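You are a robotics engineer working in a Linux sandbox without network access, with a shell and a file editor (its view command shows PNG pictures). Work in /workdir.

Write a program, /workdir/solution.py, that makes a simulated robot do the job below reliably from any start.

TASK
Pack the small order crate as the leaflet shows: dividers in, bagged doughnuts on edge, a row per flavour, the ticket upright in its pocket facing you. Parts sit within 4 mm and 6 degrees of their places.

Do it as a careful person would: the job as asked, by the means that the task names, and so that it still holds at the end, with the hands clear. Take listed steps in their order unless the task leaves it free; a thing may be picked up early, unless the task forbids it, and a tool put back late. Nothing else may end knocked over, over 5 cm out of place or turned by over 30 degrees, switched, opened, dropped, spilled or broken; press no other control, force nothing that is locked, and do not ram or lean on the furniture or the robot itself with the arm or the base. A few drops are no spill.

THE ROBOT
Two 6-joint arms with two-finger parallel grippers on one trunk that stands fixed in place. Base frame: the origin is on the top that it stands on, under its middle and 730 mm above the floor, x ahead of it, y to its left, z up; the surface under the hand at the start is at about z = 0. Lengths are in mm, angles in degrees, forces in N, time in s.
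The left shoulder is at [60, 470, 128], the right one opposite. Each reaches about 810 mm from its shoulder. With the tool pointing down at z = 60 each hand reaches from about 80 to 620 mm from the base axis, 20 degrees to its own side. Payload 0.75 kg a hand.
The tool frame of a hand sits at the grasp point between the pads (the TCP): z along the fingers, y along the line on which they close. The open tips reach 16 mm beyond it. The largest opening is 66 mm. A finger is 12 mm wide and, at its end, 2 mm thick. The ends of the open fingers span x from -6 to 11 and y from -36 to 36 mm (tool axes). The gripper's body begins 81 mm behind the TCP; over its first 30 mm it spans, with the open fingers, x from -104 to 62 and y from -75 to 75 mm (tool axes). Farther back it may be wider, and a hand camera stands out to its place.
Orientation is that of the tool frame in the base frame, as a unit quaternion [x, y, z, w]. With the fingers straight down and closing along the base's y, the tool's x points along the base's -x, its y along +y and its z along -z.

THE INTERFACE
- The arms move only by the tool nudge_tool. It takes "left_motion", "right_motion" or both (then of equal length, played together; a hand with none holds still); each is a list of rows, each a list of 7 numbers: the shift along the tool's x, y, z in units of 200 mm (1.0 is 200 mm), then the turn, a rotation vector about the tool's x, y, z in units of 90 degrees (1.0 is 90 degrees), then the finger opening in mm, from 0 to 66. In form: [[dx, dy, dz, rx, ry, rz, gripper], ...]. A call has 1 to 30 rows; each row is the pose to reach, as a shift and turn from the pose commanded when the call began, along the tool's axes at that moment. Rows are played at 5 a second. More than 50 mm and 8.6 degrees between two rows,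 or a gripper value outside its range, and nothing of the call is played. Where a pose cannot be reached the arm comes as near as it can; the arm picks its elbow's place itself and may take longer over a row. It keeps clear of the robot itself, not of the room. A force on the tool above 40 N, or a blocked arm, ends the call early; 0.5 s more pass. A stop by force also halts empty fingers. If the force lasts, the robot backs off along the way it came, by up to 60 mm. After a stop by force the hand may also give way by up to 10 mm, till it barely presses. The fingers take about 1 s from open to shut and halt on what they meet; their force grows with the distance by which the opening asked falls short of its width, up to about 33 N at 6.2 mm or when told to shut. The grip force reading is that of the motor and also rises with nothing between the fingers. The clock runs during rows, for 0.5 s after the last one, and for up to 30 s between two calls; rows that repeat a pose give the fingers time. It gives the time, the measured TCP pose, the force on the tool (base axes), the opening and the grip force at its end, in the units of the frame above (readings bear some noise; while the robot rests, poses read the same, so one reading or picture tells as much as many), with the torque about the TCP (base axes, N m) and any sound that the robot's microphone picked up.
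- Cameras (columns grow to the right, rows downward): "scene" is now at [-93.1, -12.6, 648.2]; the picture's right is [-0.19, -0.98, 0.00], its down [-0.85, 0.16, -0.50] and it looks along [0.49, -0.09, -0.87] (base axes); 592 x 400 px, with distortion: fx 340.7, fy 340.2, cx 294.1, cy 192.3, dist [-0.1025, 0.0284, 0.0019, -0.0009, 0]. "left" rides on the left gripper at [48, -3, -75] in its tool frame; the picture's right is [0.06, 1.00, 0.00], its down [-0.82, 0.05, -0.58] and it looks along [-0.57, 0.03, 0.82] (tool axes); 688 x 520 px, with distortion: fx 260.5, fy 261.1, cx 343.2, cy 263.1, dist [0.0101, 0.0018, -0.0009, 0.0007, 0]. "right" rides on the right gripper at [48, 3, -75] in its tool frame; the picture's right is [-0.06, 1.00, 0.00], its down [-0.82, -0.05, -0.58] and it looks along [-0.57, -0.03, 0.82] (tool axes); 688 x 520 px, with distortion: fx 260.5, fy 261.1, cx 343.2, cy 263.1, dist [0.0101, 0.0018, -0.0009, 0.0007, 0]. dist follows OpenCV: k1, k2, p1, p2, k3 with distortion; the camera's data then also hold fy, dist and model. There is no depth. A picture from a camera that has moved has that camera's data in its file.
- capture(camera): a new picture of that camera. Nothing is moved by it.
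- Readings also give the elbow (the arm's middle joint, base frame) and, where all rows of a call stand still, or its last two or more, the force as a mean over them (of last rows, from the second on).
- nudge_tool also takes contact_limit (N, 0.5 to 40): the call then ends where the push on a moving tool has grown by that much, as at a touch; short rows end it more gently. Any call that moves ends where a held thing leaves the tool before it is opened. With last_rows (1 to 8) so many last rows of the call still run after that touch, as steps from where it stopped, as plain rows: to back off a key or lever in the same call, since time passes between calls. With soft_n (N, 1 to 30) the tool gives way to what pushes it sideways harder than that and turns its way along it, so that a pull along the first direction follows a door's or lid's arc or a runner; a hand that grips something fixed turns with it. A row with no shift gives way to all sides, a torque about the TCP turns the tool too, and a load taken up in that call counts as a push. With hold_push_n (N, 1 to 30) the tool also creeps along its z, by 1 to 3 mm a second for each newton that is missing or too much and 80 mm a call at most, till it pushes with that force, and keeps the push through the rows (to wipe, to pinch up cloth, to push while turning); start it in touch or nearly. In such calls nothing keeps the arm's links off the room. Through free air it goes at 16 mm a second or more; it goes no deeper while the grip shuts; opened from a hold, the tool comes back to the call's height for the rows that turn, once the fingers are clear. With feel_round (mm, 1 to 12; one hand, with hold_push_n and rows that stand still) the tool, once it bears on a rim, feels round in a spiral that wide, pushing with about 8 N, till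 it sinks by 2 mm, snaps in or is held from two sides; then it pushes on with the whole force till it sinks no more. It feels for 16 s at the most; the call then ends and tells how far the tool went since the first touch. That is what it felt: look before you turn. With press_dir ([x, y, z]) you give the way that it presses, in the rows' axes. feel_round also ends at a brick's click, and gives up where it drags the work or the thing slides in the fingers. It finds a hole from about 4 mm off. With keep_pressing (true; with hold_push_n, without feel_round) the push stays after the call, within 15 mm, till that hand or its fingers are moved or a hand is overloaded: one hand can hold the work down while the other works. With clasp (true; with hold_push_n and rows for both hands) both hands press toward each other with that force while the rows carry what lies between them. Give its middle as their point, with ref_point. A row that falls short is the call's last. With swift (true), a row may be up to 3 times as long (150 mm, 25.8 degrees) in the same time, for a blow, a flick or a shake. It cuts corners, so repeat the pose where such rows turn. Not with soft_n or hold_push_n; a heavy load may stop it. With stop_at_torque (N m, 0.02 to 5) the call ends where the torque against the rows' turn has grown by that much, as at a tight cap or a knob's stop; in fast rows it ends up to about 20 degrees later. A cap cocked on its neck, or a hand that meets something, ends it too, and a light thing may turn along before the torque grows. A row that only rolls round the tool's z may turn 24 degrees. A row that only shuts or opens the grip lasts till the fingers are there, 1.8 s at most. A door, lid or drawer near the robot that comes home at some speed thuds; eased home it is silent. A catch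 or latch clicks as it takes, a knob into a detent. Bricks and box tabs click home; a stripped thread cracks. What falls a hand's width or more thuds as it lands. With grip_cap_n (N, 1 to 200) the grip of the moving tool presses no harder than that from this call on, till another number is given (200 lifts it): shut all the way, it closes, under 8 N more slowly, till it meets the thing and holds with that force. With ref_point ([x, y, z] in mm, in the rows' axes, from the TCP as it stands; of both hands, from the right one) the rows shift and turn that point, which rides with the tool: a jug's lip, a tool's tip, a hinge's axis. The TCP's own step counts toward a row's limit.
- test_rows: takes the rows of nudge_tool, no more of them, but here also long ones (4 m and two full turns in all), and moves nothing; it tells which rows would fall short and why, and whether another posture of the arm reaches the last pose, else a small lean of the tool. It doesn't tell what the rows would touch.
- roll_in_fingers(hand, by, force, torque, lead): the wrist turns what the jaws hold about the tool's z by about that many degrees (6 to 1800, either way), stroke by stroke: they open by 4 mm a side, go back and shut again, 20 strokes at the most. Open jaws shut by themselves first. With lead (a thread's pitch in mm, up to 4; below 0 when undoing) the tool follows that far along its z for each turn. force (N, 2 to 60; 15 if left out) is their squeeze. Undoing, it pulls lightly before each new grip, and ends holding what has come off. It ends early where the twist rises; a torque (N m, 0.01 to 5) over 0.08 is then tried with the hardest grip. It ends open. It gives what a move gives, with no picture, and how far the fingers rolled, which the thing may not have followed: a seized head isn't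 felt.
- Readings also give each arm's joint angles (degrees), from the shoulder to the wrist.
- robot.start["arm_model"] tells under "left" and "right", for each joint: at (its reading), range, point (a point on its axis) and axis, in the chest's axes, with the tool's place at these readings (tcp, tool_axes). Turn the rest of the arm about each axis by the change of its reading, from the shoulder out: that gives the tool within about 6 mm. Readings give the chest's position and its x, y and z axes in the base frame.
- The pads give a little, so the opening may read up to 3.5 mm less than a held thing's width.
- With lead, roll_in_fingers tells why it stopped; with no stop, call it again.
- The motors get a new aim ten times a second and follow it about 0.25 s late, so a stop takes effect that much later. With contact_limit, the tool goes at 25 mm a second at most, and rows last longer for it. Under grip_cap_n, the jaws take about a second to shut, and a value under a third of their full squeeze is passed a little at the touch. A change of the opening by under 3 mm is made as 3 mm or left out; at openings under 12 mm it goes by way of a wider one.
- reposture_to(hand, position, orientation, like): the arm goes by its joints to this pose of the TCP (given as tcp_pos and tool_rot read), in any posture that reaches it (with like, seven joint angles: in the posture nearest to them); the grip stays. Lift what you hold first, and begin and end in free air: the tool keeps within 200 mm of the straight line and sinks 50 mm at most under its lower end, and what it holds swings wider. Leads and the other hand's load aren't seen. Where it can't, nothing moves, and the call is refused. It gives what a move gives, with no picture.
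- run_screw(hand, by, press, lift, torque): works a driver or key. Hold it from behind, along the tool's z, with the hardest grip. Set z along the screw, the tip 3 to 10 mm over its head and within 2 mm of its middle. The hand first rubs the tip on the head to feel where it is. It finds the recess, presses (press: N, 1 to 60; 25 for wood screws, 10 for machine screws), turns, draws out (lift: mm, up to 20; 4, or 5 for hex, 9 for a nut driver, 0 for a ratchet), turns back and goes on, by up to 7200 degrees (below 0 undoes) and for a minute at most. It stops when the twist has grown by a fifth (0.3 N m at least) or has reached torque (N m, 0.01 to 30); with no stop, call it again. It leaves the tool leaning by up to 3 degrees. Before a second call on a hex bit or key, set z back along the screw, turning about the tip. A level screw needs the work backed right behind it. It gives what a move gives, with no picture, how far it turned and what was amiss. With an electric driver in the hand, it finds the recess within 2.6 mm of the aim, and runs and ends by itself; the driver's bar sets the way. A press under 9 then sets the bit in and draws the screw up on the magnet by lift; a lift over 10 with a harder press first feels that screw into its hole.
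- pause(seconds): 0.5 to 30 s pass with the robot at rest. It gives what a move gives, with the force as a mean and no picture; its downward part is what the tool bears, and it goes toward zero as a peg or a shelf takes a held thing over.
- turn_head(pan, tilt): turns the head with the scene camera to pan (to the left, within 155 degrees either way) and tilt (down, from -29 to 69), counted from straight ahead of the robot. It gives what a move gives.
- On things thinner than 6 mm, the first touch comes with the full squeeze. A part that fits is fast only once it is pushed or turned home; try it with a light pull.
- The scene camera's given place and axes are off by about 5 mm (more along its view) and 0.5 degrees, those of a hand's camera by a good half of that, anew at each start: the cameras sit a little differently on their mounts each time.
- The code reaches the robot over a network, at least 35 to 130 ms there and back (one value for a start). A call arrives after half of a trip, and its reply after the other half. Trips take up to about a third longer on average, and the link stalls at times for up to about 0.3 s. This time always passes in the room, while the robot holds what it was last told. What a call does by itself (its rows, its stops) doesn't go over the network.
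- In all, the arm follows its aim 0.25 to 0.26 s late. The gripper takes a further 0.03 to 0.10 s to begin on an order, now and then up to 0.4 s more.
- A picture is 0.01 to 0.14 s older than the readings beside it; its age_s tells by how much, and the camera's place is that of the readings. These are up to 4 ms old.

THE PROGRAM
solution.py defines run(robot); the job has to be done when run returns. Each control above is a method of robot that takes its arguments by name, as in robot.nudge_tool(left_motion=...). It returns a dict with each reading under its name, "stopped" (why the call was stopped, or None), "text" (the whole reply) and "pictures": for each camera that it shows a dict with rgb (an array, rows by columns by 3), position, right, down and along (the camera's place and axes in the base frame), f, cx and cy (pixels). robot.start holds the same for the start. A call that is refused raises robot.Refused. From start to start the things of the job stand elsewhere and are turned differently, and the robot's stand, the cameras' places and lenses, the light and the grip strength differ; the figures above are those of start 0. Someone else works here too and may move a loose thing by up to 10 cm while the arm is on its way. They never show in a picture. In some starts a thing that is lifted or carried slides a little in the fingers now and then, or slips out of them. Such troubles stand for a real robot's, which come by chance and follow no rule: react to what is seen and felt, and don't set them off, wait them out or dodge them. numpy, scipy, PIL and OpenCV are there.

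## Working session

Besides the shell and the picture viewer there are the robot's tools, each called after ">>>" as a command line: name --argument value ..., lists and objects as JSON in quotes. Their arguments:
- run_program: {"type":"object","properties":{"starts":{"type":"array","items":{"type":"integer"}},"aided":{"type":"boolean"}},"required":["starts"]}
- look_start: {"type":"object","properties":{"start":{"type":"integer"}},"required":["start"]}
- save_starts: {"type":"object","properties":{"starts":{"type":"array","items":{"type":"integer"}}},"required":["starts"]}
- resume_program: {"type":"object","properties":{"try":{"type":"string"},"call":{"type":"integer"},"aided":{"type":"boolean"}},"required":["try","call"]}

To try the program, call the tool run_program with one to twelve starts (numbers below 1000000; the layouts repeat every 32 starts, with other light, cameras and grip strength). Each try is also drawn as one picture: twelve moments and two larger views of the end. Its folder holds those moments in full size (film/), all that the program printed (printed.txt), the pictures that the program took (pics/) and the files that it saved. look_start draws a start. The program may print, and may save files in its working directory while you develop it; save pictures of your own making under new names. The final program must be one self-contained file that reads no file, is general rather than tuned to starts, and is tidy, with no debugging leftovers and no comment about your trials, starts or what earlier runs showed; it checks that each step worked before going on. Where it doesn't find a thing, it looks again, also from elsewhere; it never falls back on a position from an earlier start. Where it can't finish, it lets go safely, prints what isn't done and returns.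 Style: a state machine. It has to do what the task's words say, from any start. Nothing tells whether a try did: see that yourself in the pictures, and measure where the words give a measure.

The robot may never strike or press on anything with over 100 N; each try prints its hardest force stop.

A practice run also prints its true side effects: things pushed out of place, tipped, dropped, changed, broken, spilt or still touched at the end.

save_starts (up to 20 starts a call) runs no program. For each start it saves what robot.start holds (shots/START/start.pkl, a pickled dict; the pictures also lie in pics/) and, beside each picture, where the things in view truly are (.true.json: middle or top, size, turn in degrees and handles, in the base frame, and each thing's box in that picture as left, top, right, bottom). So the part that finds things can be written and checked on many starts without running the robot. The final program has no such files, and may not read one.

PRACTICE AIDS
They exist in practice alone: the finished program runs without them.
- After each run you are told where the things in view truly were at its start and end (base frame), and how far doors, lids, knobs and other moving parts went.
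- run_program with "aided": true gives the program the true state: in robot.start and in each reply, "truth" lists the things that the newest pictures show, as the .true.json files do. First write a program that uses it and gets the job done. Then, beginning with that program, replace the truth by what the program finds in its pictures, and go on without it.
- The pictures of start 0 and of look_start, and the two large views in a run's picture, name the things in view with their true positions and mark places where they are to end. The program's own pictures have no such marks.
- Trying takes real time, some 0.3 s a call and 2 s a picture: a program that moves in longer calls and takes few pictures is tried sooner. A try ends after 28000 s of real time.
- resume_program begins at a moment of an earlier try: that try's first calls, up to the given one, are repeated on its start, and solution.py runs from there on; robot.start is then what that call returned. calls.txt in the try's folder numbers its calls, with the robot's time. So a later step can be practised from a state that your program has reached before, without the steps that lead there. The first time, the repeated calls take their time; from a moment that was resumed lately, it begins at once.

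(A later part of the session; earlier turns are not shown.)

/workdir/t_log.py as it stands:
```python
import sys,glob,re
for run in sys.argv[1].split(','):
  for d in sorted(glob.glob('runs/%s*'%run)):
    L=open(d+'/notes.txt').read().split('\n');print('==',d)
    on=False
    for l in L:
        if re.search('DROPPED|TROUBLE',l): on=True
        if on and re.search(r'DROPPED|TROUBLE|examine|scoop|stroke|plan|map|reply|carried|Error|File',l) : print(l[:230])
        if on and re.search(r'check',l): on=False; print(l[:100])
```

```bash
cd /workdir && python t_log.py 035_start2,035_start8 | cut -c1-190
```

```text
== runs/035_start2
DROPPED at [223.1 345.5 173.5]
[238] TROUBLE grasp: dropped on purpose
[248] map suspects [array([218.4, 344.1]), array([285.3, 340.9]), array([230.9, 484.2]), array([335. , 689.3]), array([335.9, 760. ])] trays [array([334.2, 175.4]), array([ 331.7, -320. ])] 
[255] examine chocolate [218.4 344.1] score 0.46 share 0.53 (array([224.4, 344.7,  36.9]), array([-4.6, -7.6, 99.6]), 'TRUE [217. 347.  36.] tilt 0 yaw -55.0')
[255] plan chocolate [224.4 344.7] left lean 20 True grasp rest 1 cost 0.3 the middle chocolate doughnut true-err [-6.1 -4.8  0.9  1.3] tilt 0
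  reply nudge_tool {'heard': 'thud'}
DROPPED at [223.8 344.2 172.7]
[270] TROUBLE grasp: dropped on purpose
[280] map suspects [array([216.5, 341.9]), array([285.1, 344.3]), array([231.1, 484.1]), array([335.1, 687.6]), array([335.2, 759.4])] trays [array([332.3, 175. ]), array([ 331.6, -319.7])] 
[287] examine chocolate [216.5 341.9] score 0.45 share 0.52 (array([222.8, 342.4,  36.7]), array([-3.6, -9.1, 99.5]), 'TRUE [215. 344.  36.] tilt 0 yaw -55.0')
[287] plan chocolate [222.8 342.4] left lean 20 True grasp rest 1 cost 0.3 the middle chocolate doughnut true-err [-5.7 -5.5  0.7  1. ] tilt 0
[316] check the middle chocolate doughnut 0.41 score 0.32 [ 0.5 -1.6 -0.4] true-err [ 1.   1.5 -0.6 
DROPPED at [ 140.8 -259.   169.7]
[361] TROUBLE grasp: dropped on purpose
[371] map suspects [array([ 137. , -264.1]), array([ 285.2, -479.3]), array([ 575.8, -277.4]), array([ 585.1, -171.8]), array([581.3,  40.7])] trays [array([333.3, 174.4]), array([ 332.6, -3
[377] examine pineapple [ 137.  -264.1] score 0.53 share 0.58 (array([ 137.6, -264. ,   36.5]), array([ 6.8, -2.4, 99.7]), 'TRUE [ 138. -264.   36.] tilt 0 yaw 44.0')
[377] plan pineapple [ 137.6 -264. ] right lean 0 True grasp rest 1 cost 0.0 the far pineapple doughnut true-err [-0.3  0.3  0.5 -0.1] tilt 0
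DROPPED at [ 140.6 -259.7  170.2]
[393] TROUBLE grasp: dropped on purpose
[403] map suspects [array([ 140.6, -259.6]), array([ 93.9, -72.2]), array([ 283.4, -451.2]), array([ 576.6, -279.5]), array([ 584.4, -171.5])] trays [array([334.1, 174.7]), array([ 331.3, -3
[409] examine pineapple [ 140.6 -259.6] score 0.09 share 0.22 (array([ 233.4, -197.7,  109. ]), array([ 73.3,  66.7, -13. ]), 'TRUE [ 270. -153.   40.] tilt 0 yaw 89.0')
[415] examine pineapple [ 93.9 -72.2] score 0.53 share 0.67 (array([ 98.3, -71.4,  18.3]), array([-1. , 99.2, 12.5]), 'TRUE [ 98. -71.  21.] tilt 90 yaw 12.0')
[415] plan pineapple [ 98.3 -71.4] right lean 0 False scoop rest 1 cost 3.5 [ 130. -100.] true-err [ 0.2 -0.4 -0.5 -0.3] tilt 90
[423] stroke [-1.1 21.7 36.  -0.1 -0.2 -0. ]
[425] scoop 53.2
  reply nudge_tool {'stopped in row 6 (right hand)': 'the held thing left the tool; the commanded pose is now the measured one'}
[426] TROUBLE scoop: the right arm was stopped (stopped: stopped in row 6 (right hand): the held thing left the tool; the commanded pose is now the measured one)
[447] carried true-err [ 0.6  4.2 12.9 -0.1] tilt 21
  reply nudge_tool {'stopped in row 7 (right hand)': "the force on the tool changed by as much as was asked; the commanded pose now lies on the row's line, as far along as the tool got"}
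[461] examine pineapple [129.5 -99.6] score 0.59 share 0.74 (array([129.5, -30.8,  19.3]), array([-0.2, 99.9, -4.4]), 'TRUE [129. -30.  21.] tilt 90 yaw 0.0')
[461] plan pineapple [129.5 -30.8] left lean 0 False scoop rest 1 cost 3.6 [130. -70.] true-err [-0.5  0.8 -0.5  0.8] tilt 90
[472] stroke [ -0.3 -21.1  32.2   0.3   0.1   0.3]
  reply nudge_tool {'stopped in row 2 (left hand)': 'the held thing left the tool; the commanded pose is now the measured one'}
[474] TROUBLE scoop: the left arm was stopped (stopped: stopped in row 2 (left hand): the held thing left the tool; the commanded pose is now the measured one)
[525] map suspects [array([128.4, -48.9]), array([283.3, 317.2]), array([ 283.5, -451. ]), array([581.1,  40.3]), array([ 583. , -167.7])] trays [array([332.7, 174.8]), array([ 330.6, -318.4
[532] examine pineapple [128.4 -48.9] score 0.58 share 0.66 (array([129.9, -51. ,  33.9]), array([ -2.7,  -0.4, 100. ]), 'TRUE [129. -50.  36.] tilt 0 yaw -1.0')
[532] plan pineapple [129.9 -51. ] right lean 0 True grasp rest 1 cost 0.0 the far pineapple doughnut true-err [-0.9  1.   0.  -0.6] tilt 0
[563] check the far pineapple doughnut 0.70 score 0.68 [-1.8 -0.3  0.1] true-err [-0.1 -0.6 -0.5 -0.
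[593] TROUBLE grasp: the pineapple is not where it was
[604] map suspects [array([137.5,  27.5]), array([128.8,  79.7]), array([283.9, 317. ]), array([230.7, 483.1]), array([581.4,  40.5])] trays [array([334.2, 174.9]), array([ 330.9, -320.3])] 
[611] examine pineapple [137.5  27.5] score 0.53 share 0.60 (array([141.8,  30.1,  39.6]), array([-1.7,  6.1, 99.8]), 'TRUE [139.  29.  36.] tilt 0 yaw 51.0')
[611] plan pineapple [141.8  30.1] right lean 0 True grasp rest 1 cost 0.0 the middle pineapple doughnut true-err [-2.6  1.5  3.6 -0.9] tilt 0
[642] check the middle pineapple doughnut 0.53 score 0.53 [-0.2  0.2 -0.7] true-err [-0.  -0.5 -0.3 
== runs/035_start8
[87] TROUBLE grasp: the right arm was stopped (stopped: stopped in row 7 (right hand): the held thing left the tool; the commanded pose is now the measured one)
[100] map suspects [array([  77.4, -216.9]), array([ 357.6, -463.5]), array([ 580.5, -264.3]), array([ 586.7, -155.6]), array([235.7, 304. ])] trays [array([330.1, 179.1]), array([ 333. , -3
[106] examine strawberry [  77.4 -216.9] score 0.60 share 0.68 (array([  76.7, -217.8,   35.5]), array([ 2.2, -4. , 99.9]), 'TRUE [  77. -219.   36.] tilt 0 yaw 146.0')
[106] plan strawberry [468.4 366.5] left lean 0 True grasp rest 1 cost 0.0 the near strawberry doughnut true-err [ 3.7  4.9  0.  -2.5] tilt 0
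[136] check the near strawberry doughnut 0.47 score 0.43 [-1.  -1.2 -1. ] true-err [ 1.9  2.4 -0.5  
DROPPED at [212.3 -27.7 196.6]
[154] TROUBLE align: dropped on purpose
[165] map suspects [array([212.2, -28.3]), array([  52.8, -166.8]), array([236.8, 304.6]), array([584.4,  54.3]), array([ 588.5, -156. ])] trays [array([329.8, 180. ]), array([ 332.6, -317.4
[171] examine strawberry [212.2 -28.3] score 0.11 share 0.22 (array([209.3,   6.4,  63.3]), array([  4.4,  98.9, -13.9]), 'TRUE [229.   8.  40.] tilt 0 yaw -85.0')
[177] examine strawberry [  52.8 -166.8] score 0.58 share 0.66 (array([  49.9, -182.9,   20.3]), array([-15.4,  98.7,  -4.2]), 'TRUE [  50. -185.   21.] tilt 90 yaw 90.0')
[177] plan strawberry [  49.9 -182.9] right lean 0 False scoop rest 1 cost 4.0 [ 100. -130.] true-err [  2.1   0.1  -0.7 -13.1] tilt 90
[185] stroke [ 6.1 17.4 30.7 -0.  -1.1 -0. ]
[187] scoop 64.4
[196] examine strawberry [  49.3 -183.6] score 0.55 share 0.63 (array([  49.5, -194.9,   19.5]), array([-13. ,  99.1,  -4. ]), 'TRUE [  49. -197.   21.] tilt 90 yaw 80.0')
[196] plan strawberry [  49.5 -194.9] right lean 0 False scoop rest 1 cost 3.9 [ 100. -130.] true-err [ 2.2 -0.1 -0.5 -6. ] tilt 90
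[204] stroke [-4.7 22.3 33.3 -0.2 -1.3  0. ]
[206] scoop 65.5
[215] examine strawberry [  49.5 -195.4] score 0.57 share 0.66 (array([  38.3, -195.2,   20.2]), array([-12.2,  99.2,  -3.7]), 'TRUE [  38. -197.   21.] tilt 90 yaw 91.0')
[215] plan strawberry [  38.3 -195.2] right lean 0 False scoop rest 1 cost 3.9 [ 100. -130.] true-err [ 1.8 -0.3 -0.5 -5. ] tilt 90
[223] stroke [-2.9 20.8 32.3  0.1 -1.6 -0.5]
[225] scoop 64.8
[234] examine strawberry [  37.8 -195.6] score 0.57 share 0.65 (array([  34.1, -195.5,   20.1]), array([-10. ,  99.3,  -5.4]), 'TRUE [  34. -197.   21.] tilt 90 yaw 104.0')
[234] plan strawberry [  34.1 -195.5] right lean 0 False scoop rest 1 cost 3.9 [ 100. -130.] true-err [ 1.4 -0.4 -0.5 -3.9] tilt 90
[242] stroke [-3.  21.2 31.4  0.2 -1.5 -0.3]
[244] scoop 65.5
[253] examine strawberry [  34.2 -195.9] score 0.57 share 0.67 (array([  28.8, -195. ,   20. ]), array([-11.4,  99.2,  -5.6]), 'TRUE [  29. -197.   21.] tilt 90 yaw 114.0')
[253] plan strawberry [  28.8 -195. ] right lean 0 False scoop rest 1 cost 4.0 [ 100. -130.] true-err [ 1.9 -0.7 -0.5 -4.5] tilt 90
[261] stroke [  2.5 -20.   33.3  -0.7   1.3  -0.6]
[263] scoop 65.1
[273] examine strawberry [  28.1 -195.1] score 0.55 share 0.65 (array([  22.3, -192.8,   19.8]), array([-8.6, 99.5, -5.6]), 'TRUE [  22. -195.   21.] tilt 90 yaw 83.0')
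[273] plan strawberry [  22.3 -192.8] right lean 0 False scoop rest 1 cost 4.0 [  70. -130.] true-err [ 2.2 -0.1 -0.5 -3.8] tilt 90
[281] stroke [-5.5 22.6 33.2 -0.2 -1.  -0.1]
[283] scoop 65.1
[292] examine strawberry [  22.2 -193.2] score 0.55 share 0.64 (array([   9. , -193.5,   18. ]), array([-21.6,  92.1, -32.4]), 'TRUE [  10. -195.   21.] tilt 90 yaw 98.0')
[292] plan strawberry [   9.  -193.5] right lean 0 False scoop rest 1 cost 4.8 [  10. -160.] true-err [  1.6   0.8  -3.  -13.3] tilt 90
[300] stroke [ 4.2 16.9 20.2  0.4 -1.2 -0.3]
[302] scoop 61.2
[311] examine strawberry [   9.2 -194.2] score 0.54 share 0.64 (array([  -4.4, -194.2,   19.9]), array([-10. ,  99.4,  -5. ]), 'TRUE [  -5. -196.   21.] tilt 90 yaw 92.0')
[311] plan strawberry [  -4.4 -194.2] right lean 0 False scoop rest 1 cost 4.0 [  10. -160.] true-err [ 1.8 -0.7 -0.5 -4.3] tilt 90
[319] stroke [-3.1 20.8 33.  -0.3 -1.4 -0.1]
[321] scoop 65.1
[330] examine strawberry [  -5.  -194.6] score 0.52 share 0.62 (array([ -10. , -194.2,   20.1]), array([-9.5, 99.4, -5.7]), 'TRUE [ -10. -196.   21.] tilt 90 yaw 101.0')
[330] plan strawberry [ -10.  -194.2] right lean 0 False scoop rest 1 cost 4.3 [  10. -160.] true-err [ 1.8 -0.3 -0.5 -4. ] tilt 90
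[338] stroke [  1.9 -20.2  33.1   0.2   1.5  -0.8]
[340] scoop 56.0
[344] carried true-err [-0.7  0.3 -3.3 -2.2] tilt 18
[356] examine strawberry [  10.2 -160.1] score 0.53 share 0.64 (array([   8.2, -154. ,   37.1]), array([-4.2, -3.9, 99.8]), 'TRUE [   7. -154.   36.] tilt 0 yaw 0.0')
[356] plan strawberry [   8.2 -154. ] right lean 0 True grasp rest 1 cost 0.0 the middle strawberry doughnut true-err [-1.2 -0.   1.1 -0.6] tilt 0
  reply nudge_tool {'stopped in row 1 (right hand)': 'the held thing left the tool; the commanded pose is now the measured one'}
[378] TROUBLE insert: the right arm was stopped (stopped: stopped in row 1 (right hand): the held thing left the tool; the commanded pose is now the measured one)
[389] map suspects [array([287. ,  14.6]), array([236.7, 305. ]), array([584.4,  55.1]), array([ 588.1, -156.1]), array([ 580.3, -264.9])] trays [array([328.9, 177.9]), array([ 332.8, -317.5
[395] examine strawberry [287.   14.6] score 0.42 share 0.52 (array([286.9,  13.2,  44.2]), array([-3.7, -0.1, 99.9]), 'TRUE [288.  13.  40.] tilt 0 yaw 95.0')
[395] plan strawberry [286.9  13.2] left lean 0 True grasp rest 1 cost 0.1 the middle strawberry doughnut true-err [ 0.3  1.1  4.2 -1.1] tilt 0
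[422] check the middle strawberry doughnut 0.50 score 0.47 [ 2.7 -0.7 -0.3] true-err [-1.2  1.4 -0.5
[483] TROUBLE grasp: the chocolate is not where it was
[493] map suspects [array([198. , 404.9]), array([228.1, 484.1]), array([237.3, 310.6]), array([277.6, 418.4]), array([332.5, 689.3])] trays [array([330.2, 179.4]), array([ 332. , -317.8])] 
[500] examine chocolate [198.  404.9] score 0.42 share 0.51 (array([205.1, 404.6,  38. ]), array([  2.3, -13.9,  99. ]), 'TRUE [201. 404.  36.] tilt 0 yaw 43.0')
[500] plan chocolate [ 189.9 -373.6] right lean -12 True grasp rest 1 cost 0.2 the near chocolate doughnut true-err [-0.5 -0.8  0.  -3.6] tilt 0
[528] check the near chocolate doughnut 0.44 score 0.40 [-0.8 -0.7  0.6] true-err [ 1.2 -0.4 -0.6 -0
DROPPED at [489.1 201.2 175.1]
[633] TROUBLE grasp: dropped on purpose
[643] map suspects [array([444.7, 191.4]), array([489.1, 201.9]), array([586.2,  55. ]), array([239. , 302.6]), array([ 589.3, -157.2])] trays [array([331.1, 179.9]), array([ 333.6, -321.2])
[649] examine pineapple [444.7 191.4] score 0.58 share 0.67 (array([461.2, 195. ,  22.5]), array([ 1.3, 99.9,  5. ]), 'TRUE [460. 196.  21.] tilt 90 yaw -92.0')
[649] plan pineapple [461.2 195. ] left lean 0 False scoop rest 1 cost 4.8 [490. 350.] true-err [ 1.   1.2  1.5 -1.3] tilt 90
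[657] stroke [-1.9 20.9 34.8 -0.3 -0.4  0.1]
[659] scoop 56.7
[662] carried true-err [ 4.9 -0.9 -2.3  0.1] tilt 8
[674] examine pineapple [490.6 349.7] score 0.55 share 0.62 (array([488.9, 354.7,  36.8]), array([ -0.,   3., 100.]), 'TRUE [486. 356.  36.] tilt 0 yaw 0.0')
[674] plan pineapple [488.9 354.7] left lean 30 True grasp rest 1 cost 0.7 the near pineapple doughnut true-err [-2.9  1.3  0.8  0.1] tilt 0
DROPPED at [486.7 355.6 172.4]
[689] TROUBLE grasp: dropped on purpose
[699] map suspects [array([486.8, 356.1]), array([239.4, 302.9]), array([231.2, 484.9]), array([585.8,  54.8]), array([334.4, 688.6])] trays [array([334.2, 178.9]), array([ 333.2, -317.6])] 
[705] examine pineapple [486.8 356.1] score 0.56 share 0.64 (array([489.2, 354.7,  37.2]), array([ -1. ,   1.7, 100. ]), 'TRUE [486. 356.  36.] tilt 0 yaw 0.0')
[705] plan pineapple [489.2 354.7] left lean 30 True grasp rest 1 cost 0.7 the near pineapple doughnut true-err [-3.2  1.3  1.2 -0.7] tilt 0
[736] check the near pineapple doughnut 0.40 score 0.39 [ 1.6 -1.4  0.3] true-err [-1.8  1.  -0.7 -0
```

```bash
cd /workdir && python t_log.py 035_start11 | cut -c1-190
```

```text
== runs/035_start11
DROPPED at [385.8  45.1 168.4]
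[278] TROUBLE align: dropped on purpose
[288] map suspects [array([365.7,  18.9]), array([587.7, 110.6]), array([315.3, 272.5]), array([ 589. , -100.7]), array([ 566.2, -205.7])] trays [array([ 393.3, -309.8]), array([330.9, 173.7
[294] examine strawberry [365.7  18.9] score 0.60 share 0.66 (array([369.5,  19.4,  31.9]), array([-59. ,  80.5,   6.3]), 'TRUE [370.  23.  34.] tilt 87 yaw 8.0')
[294] plan strawberry [369.5  19.4] left lean 105 False grasp rest 0 cost 19.2 [460. 350.] true-err [ -1.   -3.5  -2.1 -33.1] tilt 87
  reply nudge_tool {'stopped in row 8 (left hand)': "the force on the tool changed by as much as was asked; the commanded pose now lies on the row's line, as far along as the tool got"}
  reply nudge_tool {'stopped in row 5 (left hand)': "the force on the tool changed by as much as was asked; the commanded pose now lies on the row's line, as far along as the tool got"}
  reply nudge_tool {'stopped in row 5 (left hand)': "the force on the tool changed by as much as was asked; the commanded pose now lies on the row's line, as far along as the tool got"}
[306] TROUBLE grasp: the fingers landed on the strawberry
[317] map suspects [array([379.3,  14.3]), array([586.7, 111.2]), array([ 588.7, -100.7]), array([320.6, 272.1]), array([ 580.4, -209. ])] trays [array([330.8, 174. ]), array([ 393.2, -309.4
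[323] examine strawberry [379.3  14.3] score 0.61 share 0.70 (array([387.6,  13.5,  29.3]), array([-54.6,  83.3,   8.4]), 'TRUE [388.  18.  33.] tilt 87 yaw 6.0')
[323] plan strawberry [387.6  13.5] right lean -90 False grasp rest 0 cost 23.9 [ 520. -520.] true-err [ -0.9  -4.5  -3.7 -30.5] tilt 87
[339] carried true-err [  7.2   9.3   2.3 -41.9] tilt 95
[353] examine strawberry [ 520.2 -522.1] score 0.65 share 0.74 (array([ 528. , -527.9,   29.8]), array([-100. ,   -1.9,   -2.4]), 'TRUE [ 535. -520.   36.] tilt 90 yaw 0.0')
[353] plan strawberry [ 528.  -527.9] right lean 45 False grasp rest 1 cost 3.0 [ 520. -520.] true-err [-7.  -7.9  0.  64.2] tilt 90
[366] carried true-err [  5.1 -10.5   0.4  -0.9] tilt 2
[380] examine strawberry [ 519.8 -520.3] score 0.52 share 0.68 (array([ 522.3, -524.7,   32.9]), array([-4.6,  3. , 99.8]), 'TRUE [ 531. -515.   36.] tilt 0 yaw -89.0')
[380] plan strawberry [ 164.3 -239.6] right lean 0 True grasp rest 1 cost 0.0 the near strawberry doughnut true-err [-5.9  6.2  0.  -1.9] tilt 0
[412] check the near strawberry doughnut 0.48 score 0.45 [-0.8  2.8 -0.6] true-err [ 1.9 -3.8 -0.8 -
[420] TROUBLE grasp: the strawberry is not where it was
[431] map suspects [array([171.5, -25.2]), array([112.4,   8.8]), array([321.8, 272.5]), array([585.5, 110.6]), array([235., 481.])] trays [array([330.7, 174.1]), array([ 395.1, -311.6])] 
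[438] examine strawberry [171.5 -25.2] score 0.49 share 0.63 (array([178.6, -39.2,  35.5]), array([-4.7, -5.2, 99.8]), 'TRUE [183. -39.  36.] tilt 0 yaw -59.0')
[438] plan strawberry [178.6 -39.2] left lean 0 True grasp rest 1 cost 0.1 the far strawberry doughnut true-err [-2.1 -3.8  0.   1.6] tilt 0
[467] check the far strawberry doughnut 0.51 score 0.47 [ 2.   0.8 -0.2] true-err [-2.7 -1.8 -0.9  1
[569] TROUBLE grasp: the right arm was stopped (stopped: stopped in row 8 (right hand): the held thing left the tool; the commanded pose is now the measured one)
[582] map suspects [array([410.4, -42.8]), array([ 587.5, -100.6]), array([ 578.8, -208.9]), array([587.1, 111.6]), array([320.7, 273.7])] trays [array([329.8, 173.8]), array([ 395. , -310.7
[588] examine chocolate [410.4 -42.8] score 0.55 share 0.65 (array([406.2, -46. ,  48.2]), array([-0.3, 11.8, 99.3]), 'TRUE [409. -42.  48.] tilt 6 yaw 93.0')
[588] plan chocolate [406.2 -46. ] right lean 0 True grasp rest 1 cost 0.0 the near chocolate doughnut true-err [ 3.9 -3.   0.2 -0. ] tilt 6
  reply nudge_tool {'stopped in row 15 (right hand)': "the force on the tool changed by as much as was asked; the commanded pose now lies on the row's line, as far along as the tool got"}
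  reply nudge_tool {'stopped in row 4 (right hand)': "the force on the tool changed by as much as was asked; the commanded pose now lies on the row's line, as far along as the tool got"}
  reply nudge_tool {'stopped in row 3 (right hand)': "the force on the tool changed by as much as was asked; the commanded pose now lies on the row's line, as far along as the tool got"}
  reply nudge_tool {'stopped in row 14 (right hand)': "the force on the tool changed by as much as was asked; the commanded pose now lies on the row's line, as far along as the tool got"}
  reply nudge_tool {'stopped in row 2 (right hand)': "the force on the tool changed by as much as was asked; the commanded pose now lies on the row's line, as far along as the tool got"}
  reply nudge_tool {'stopped in row 2 (right hand)': "the force on the tool changed by as much as was asked; the commanded pose now lies on the row's line, as far along as the tool got"}
  reply nudge_tool {'stopped in row 14 (right hand)': "the force on the tool changed by as much as was asked; the commanded pose now lies on the row's line, as far along as the tool got"}
  reply nudge_tool {'stopped in row 2 (right hand)': "the force on the tool changed by as much as was asked; the commanded pose now lies on the row's line, as far along as the tool got"}
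  reply nudge_tool {'stopped in row 2 (right hand)': "the force on the tool changed by as much as was asked; the commanded pose now lies on the row's line, as far along as the tool got"}
  reply nudge_tool {'stopped in row 14 (right hand)': "the force on the tool changed by as much as was asked; the commanded pose now lies on the row's line, as far along as the tool got"}
  reply nudge_tool {'stopped in row 3 (right hand)': "the force on the tool changed by as much as was asked; the commanded pose now lies on the row's line, as far along as the tool got"}
  reply nudge_tool {'stopped in row 3 (right hand)': "the force on the tool changed by as much as was asked; the commanded pose now lies on the row's line, as far along as the tool got"}
  reply nudge_tool {'stopped in row 14 (right hand)': "the force on the tool changed by as much as was asked; the commanded pose now lies on the row's line, as far along as the tool got"}
  reply nudge_tool {'stopped in row 3 (right hand)': "the force on the tool changed by as much as was asked; the commanded pose now lies on the row's line, as far along as the tool got"}
  reply nudge_tool {'stopped in row 3 (right hand)': "the force on the tool changed by as much as was asked; the commanded pose now lies on the row's line, as far along as the tool got"}
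  reply nudge_tool {'stopped in row 15 (right hand)': "the force on the tool changed by as much as was asked; the commanded pose now lies on the row's line, as far along as the tool got"}
  reply nudge_tool {'stopped in row 4 (right hand)': "the force on the tool changed by as much as was asked; the commanded pose now lies on the row's line, as far along as the tool got"}
  reply nudge_tool {'stopped in row 2 (right hand)': "the force on the tool changed by as much as was asked; the commanded pose now lies on the row's line, as far along as the tool got"}
  reply nudge_tool {'stopped in row 14 (right hand)': "the force on the tool changed by as much as was asked; the commanded pose now lies on the row's line, as far along as the tool got"}
  reply nudge_tool {'stopped in row 3 (right hand)': "the force on the tool changed by as much as was asked; the commanded pose now lies on the row's line, as far along as the tool got"}
  reply nudge_tool {'stopped in row 4 (right hand)': "the force on the tool changed by as much as was asked; the commanded pose now lies on the row's line, as far along as the tool got"}
[708] carried true-err [  4.1  -5.2 -44.7  -0.9] tilt 7
  reply nudge_tool {'stopped in row 7 (right hand)': "the force on the tool changed by as much as was asked; the commanded pose now lies on the row's line, as far along as the tool got"}
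  reply nudge_tool {'stopped in row 2 (right hand)': "the force on the tool changed by as much as was asked; the commanded pose now lies on the row's line, as far along as the tool got"}
  reply nudge_tool {'stopped in row 3 (right hand)': "the force on the tool changed by as much as was asked; the commanded pose now lies on the row's line, as far along as the tool got"}
[719] plan chocolate [402.3 -46. ] right lean 10 True grasp rest 1 cost 0.1 the near chocolate doughnut true-err [-3.  -0.4  2.2 -5.4] tilt 15
[737] TROUBLE align: the chocolate has left the fingers
[746] map suspects [array([401.2, -51.2]), array([276.2, -58.5]), array([ 586.7, -101.1]), array([ 563.6, -206. ]), array([321.5, 274.1])] trays [array([329.2, 173.4]), array([ 394.5, -310.4
[752] examine chocolate [401.2 -51.2] score 0.51 share 0.66 (array([399. , -52.7,  46.9]), array([ -1.4, -39.7,  91.8]), 'TRUE [402. -48.  47.] tilt 24 yaw 97.0')
[752] plan chocolate [399.  -52.7] right lean 0 False scoop rest 1 cost 5.9 [ 160. -220.] true-err [ 4.3 -3.5 -0.1  1.5] tilt 24
[760] stroke [-4.8 -9.4 30.3  0.3 -0.5  0.2]
[762] scoop 65.3
[771] examine chocolate [398.1 -53.4] score 0.52 share 0.69 (array([422.6, -47.8,  45.5]), array([ -1.2, -41.2,  91.1]), 'TRUE [426. -44.  45.] tilt 24 yaw 97.0')
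[771] plan chocolate [422.6 -47.8] right lean 15 False grasp rest 1 cost 1.7 [  70. -190.] true-err [ 3.4 -3.9  0.5  1.1] tilt 24
[781] TROUBLE grasp: the fingers missed the chocolate
[830] map suspects [array([425. , -46.6]), array([587.1, -97.6]), array([ 563.7, -206.2]), array([583.9, 110.1]), array([320.6, 273.8])] trays [array([331.6, 175.7]), array([ 394.6, -310.4])
[837] examine chocolate [425.  -46.6] score 0.53 share 0.68 (array([420.9, -48.3,  45.3]), array([ 2.4, 43.2, 90.1]), 'TRUE [424. -44.  45.] tilt 24 yaw 99.0')
[837] plan chocolate [420.9 -48.3] right lean 0 False scoop rest 1 cost 5.9 [ 160. -220.] true-err [-3.8  3.7  0.3  0.7] tilt 24
[845] stroke [ -6.4 -10.5  30.9   0.2  -0.9   0.3]
[847] scoop 65.0
[856] examine chocolate [420.3 -48.7] score 0.50 share 0.68 (array([447. , -42.1,  45.5]), array([  1.7, -40.6,  91.4]), 'TRUE [450. -38.  45.] tilt 24 yaw 96.0')
[856] plan chocolate [447.  -42.1] right lean 30 False grasp rest 1 cost 2.3 [ 160. -220.] true-err [ 3.8 -3.4  0.5  0.8] tilt 24
[866] TROUBLE grasp: the fingers missed the chocolate
[915] map suspects [array([447.3, -42.4]), array([587. , -97.9]), array([ 567.6, -205.2]), array([583.8, 110.3]), array([321.7, 274.3])] trays [array([331.6, 175.6]), array([ 394.3, -310.9])
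[922] examine chocolate [447.3 -42.4] score 0.51 share 0.69 (array([443.6, -43.3,  45.9]), array([  1.4, -41.9,  90.8]), 'TRUE [446. -39.  45.] tilt 24 yaw 96.0')
[922] plan chocolate [443.6 -43.3] right lean 0 False scoop rest 1 cost 5.9 [ 190. -190.] true-err [ 4.  -2.8  0.9 -0.3] tilt 24
[930] stroke [-5.2 -9.2 30.6  0.2 -1.   0.1]
[932] scoop 65.7
[941] examine chocolate [442.7 -44.6] score 0.49 share 0.67 (array([468. , -38.4,  44.9]), array([  3.7, -41.6,  90.8]), 'TRUE [470. -34.  45.] tilt 24 yaw 94.0')
[941] plan chocolate [468.  -38.4] right lean 30 False grasp rest 1 cost 2.6 [ 190. -220.] true-err [ 4.2 -2.3 -0.1  1.5] tilt 24
[946] TROUBLE grasp: the chocolate is not where it was
[994] map suspects [array([468.9, -37.6]), array([587.5, -97.6]), array([585.5, 109.7]), array([ 567.3, -205.4]), array([321.6, 274.5])] trays [array([329.2, 173.4]), array([ 391.8, -309.8])
[1001] examine chocolate [468.9 -37.6] score 0.51 share 0.69 (array([467.7, -38.5,  45.5]), array([  3.9, -41.7,  90.8]), 'TRUE [470. -34.  45.] tilt 24 yaw 94.0')
[1001] plan chocolate [467.7 -38.5] left lean 0 False scoop rest 1 cost 6.3 [220. -10.] true-err [ 4.3 -2.6  0.5  0.3] tilt 24
[1011] stroke [-6.5  6.5 28.5 -0.1 -1.3 -0.3]
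[1013] scoop 64.4
[1024] examine chocolate [467.4 -36.6] score 0.52 share 0.70 (array([489.7, -43.6,  45.3]), array([  1.4, -38.5,  92.3]), 'TRUE [492. -39.  46.] tilt 23 yaw 95.0')
[1024] plan chocolate [489.7 -43.6] right lean -30 False grasp rest 1 cost 3.4 [ 190. -220.] true-err [ 4.4 -2.7 -0.7  1.2] tilt 23
  reply nudge_tool {'stopped in row 2 (right hand)': "the force on the tool changed by as much as was asked; the commanded pose now lies on the row's line, as far along as the tool got"}
[1034] TROUBLE grasp: the fingers landed on the chocolate
[1084] map suspects [array([498.1, -24.5]), array([604.3, -98. ]), array([592. , 109.6]), array([ 594.2, -207.8]), array([321.5, 274.5])] trays [array([330.6, 174.8]), array([ 391.6, -309.9]
[1091] examine chocolate [498.1 -24.5] score 0.50 share 0.67 (array([496.9, -26.2,  46.2]), array([  1.8, -39.2,  92. ]), 'TRUE [499. -21.  46.] tilt 23 yaw 97.0')
[1091] plan chocolate [496.9 -26.2] right lean 0 False scoop rest 1 cost 6.3 [ 250. -130.] true-err [ 4.9 -2.7  0.2  0.4] tilt 23
[1099] stroke [-8.6 -5.8 25.9 -0.  -1.   0.5]
[1101] scoop 65.3
[1110] examine chocolate [496.  -26.8] score 0.52 share 0.67 (array([512.8, -22.3,  46.7]), array([  1.7, -24.4,  97. ]), 'TRUE [515. -17.  46.] tilt 15 yaw 93.0')
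[1110] plan chocolate [512.8 -22.3] right lean -30 False grasp rest 1 cost 4.8 [ 250. -130.] true-err [ 5.2 -2.5  0.7  0.7] tilt 15
  reply nudge_tool {'stopped in row 2 (right hand)': "the force on the tool changed by as much as was asked; the commanded pose now lies on the row's line, as far along as the tool got"}
  reply nudge_tool {'stopped in row 2 (right hand)': "the force on the tool changed by as much as was asked; the commanded pose now lies on the row's line, as far along as the tool got"}
[1121] TROUBLE grasp: the fingers landed on the chocolate
  File "solution.py", line 2048, in run
  File "solution.py", line 1975, in run
    note(job, "TROUBLE", None, f"{state}: {trouble}")
  File "solution.py", line 2033, in note
    if job.total > 16 or job.troubles > 5: raise SystemError("dev limit")
SystemError: dev limit
```

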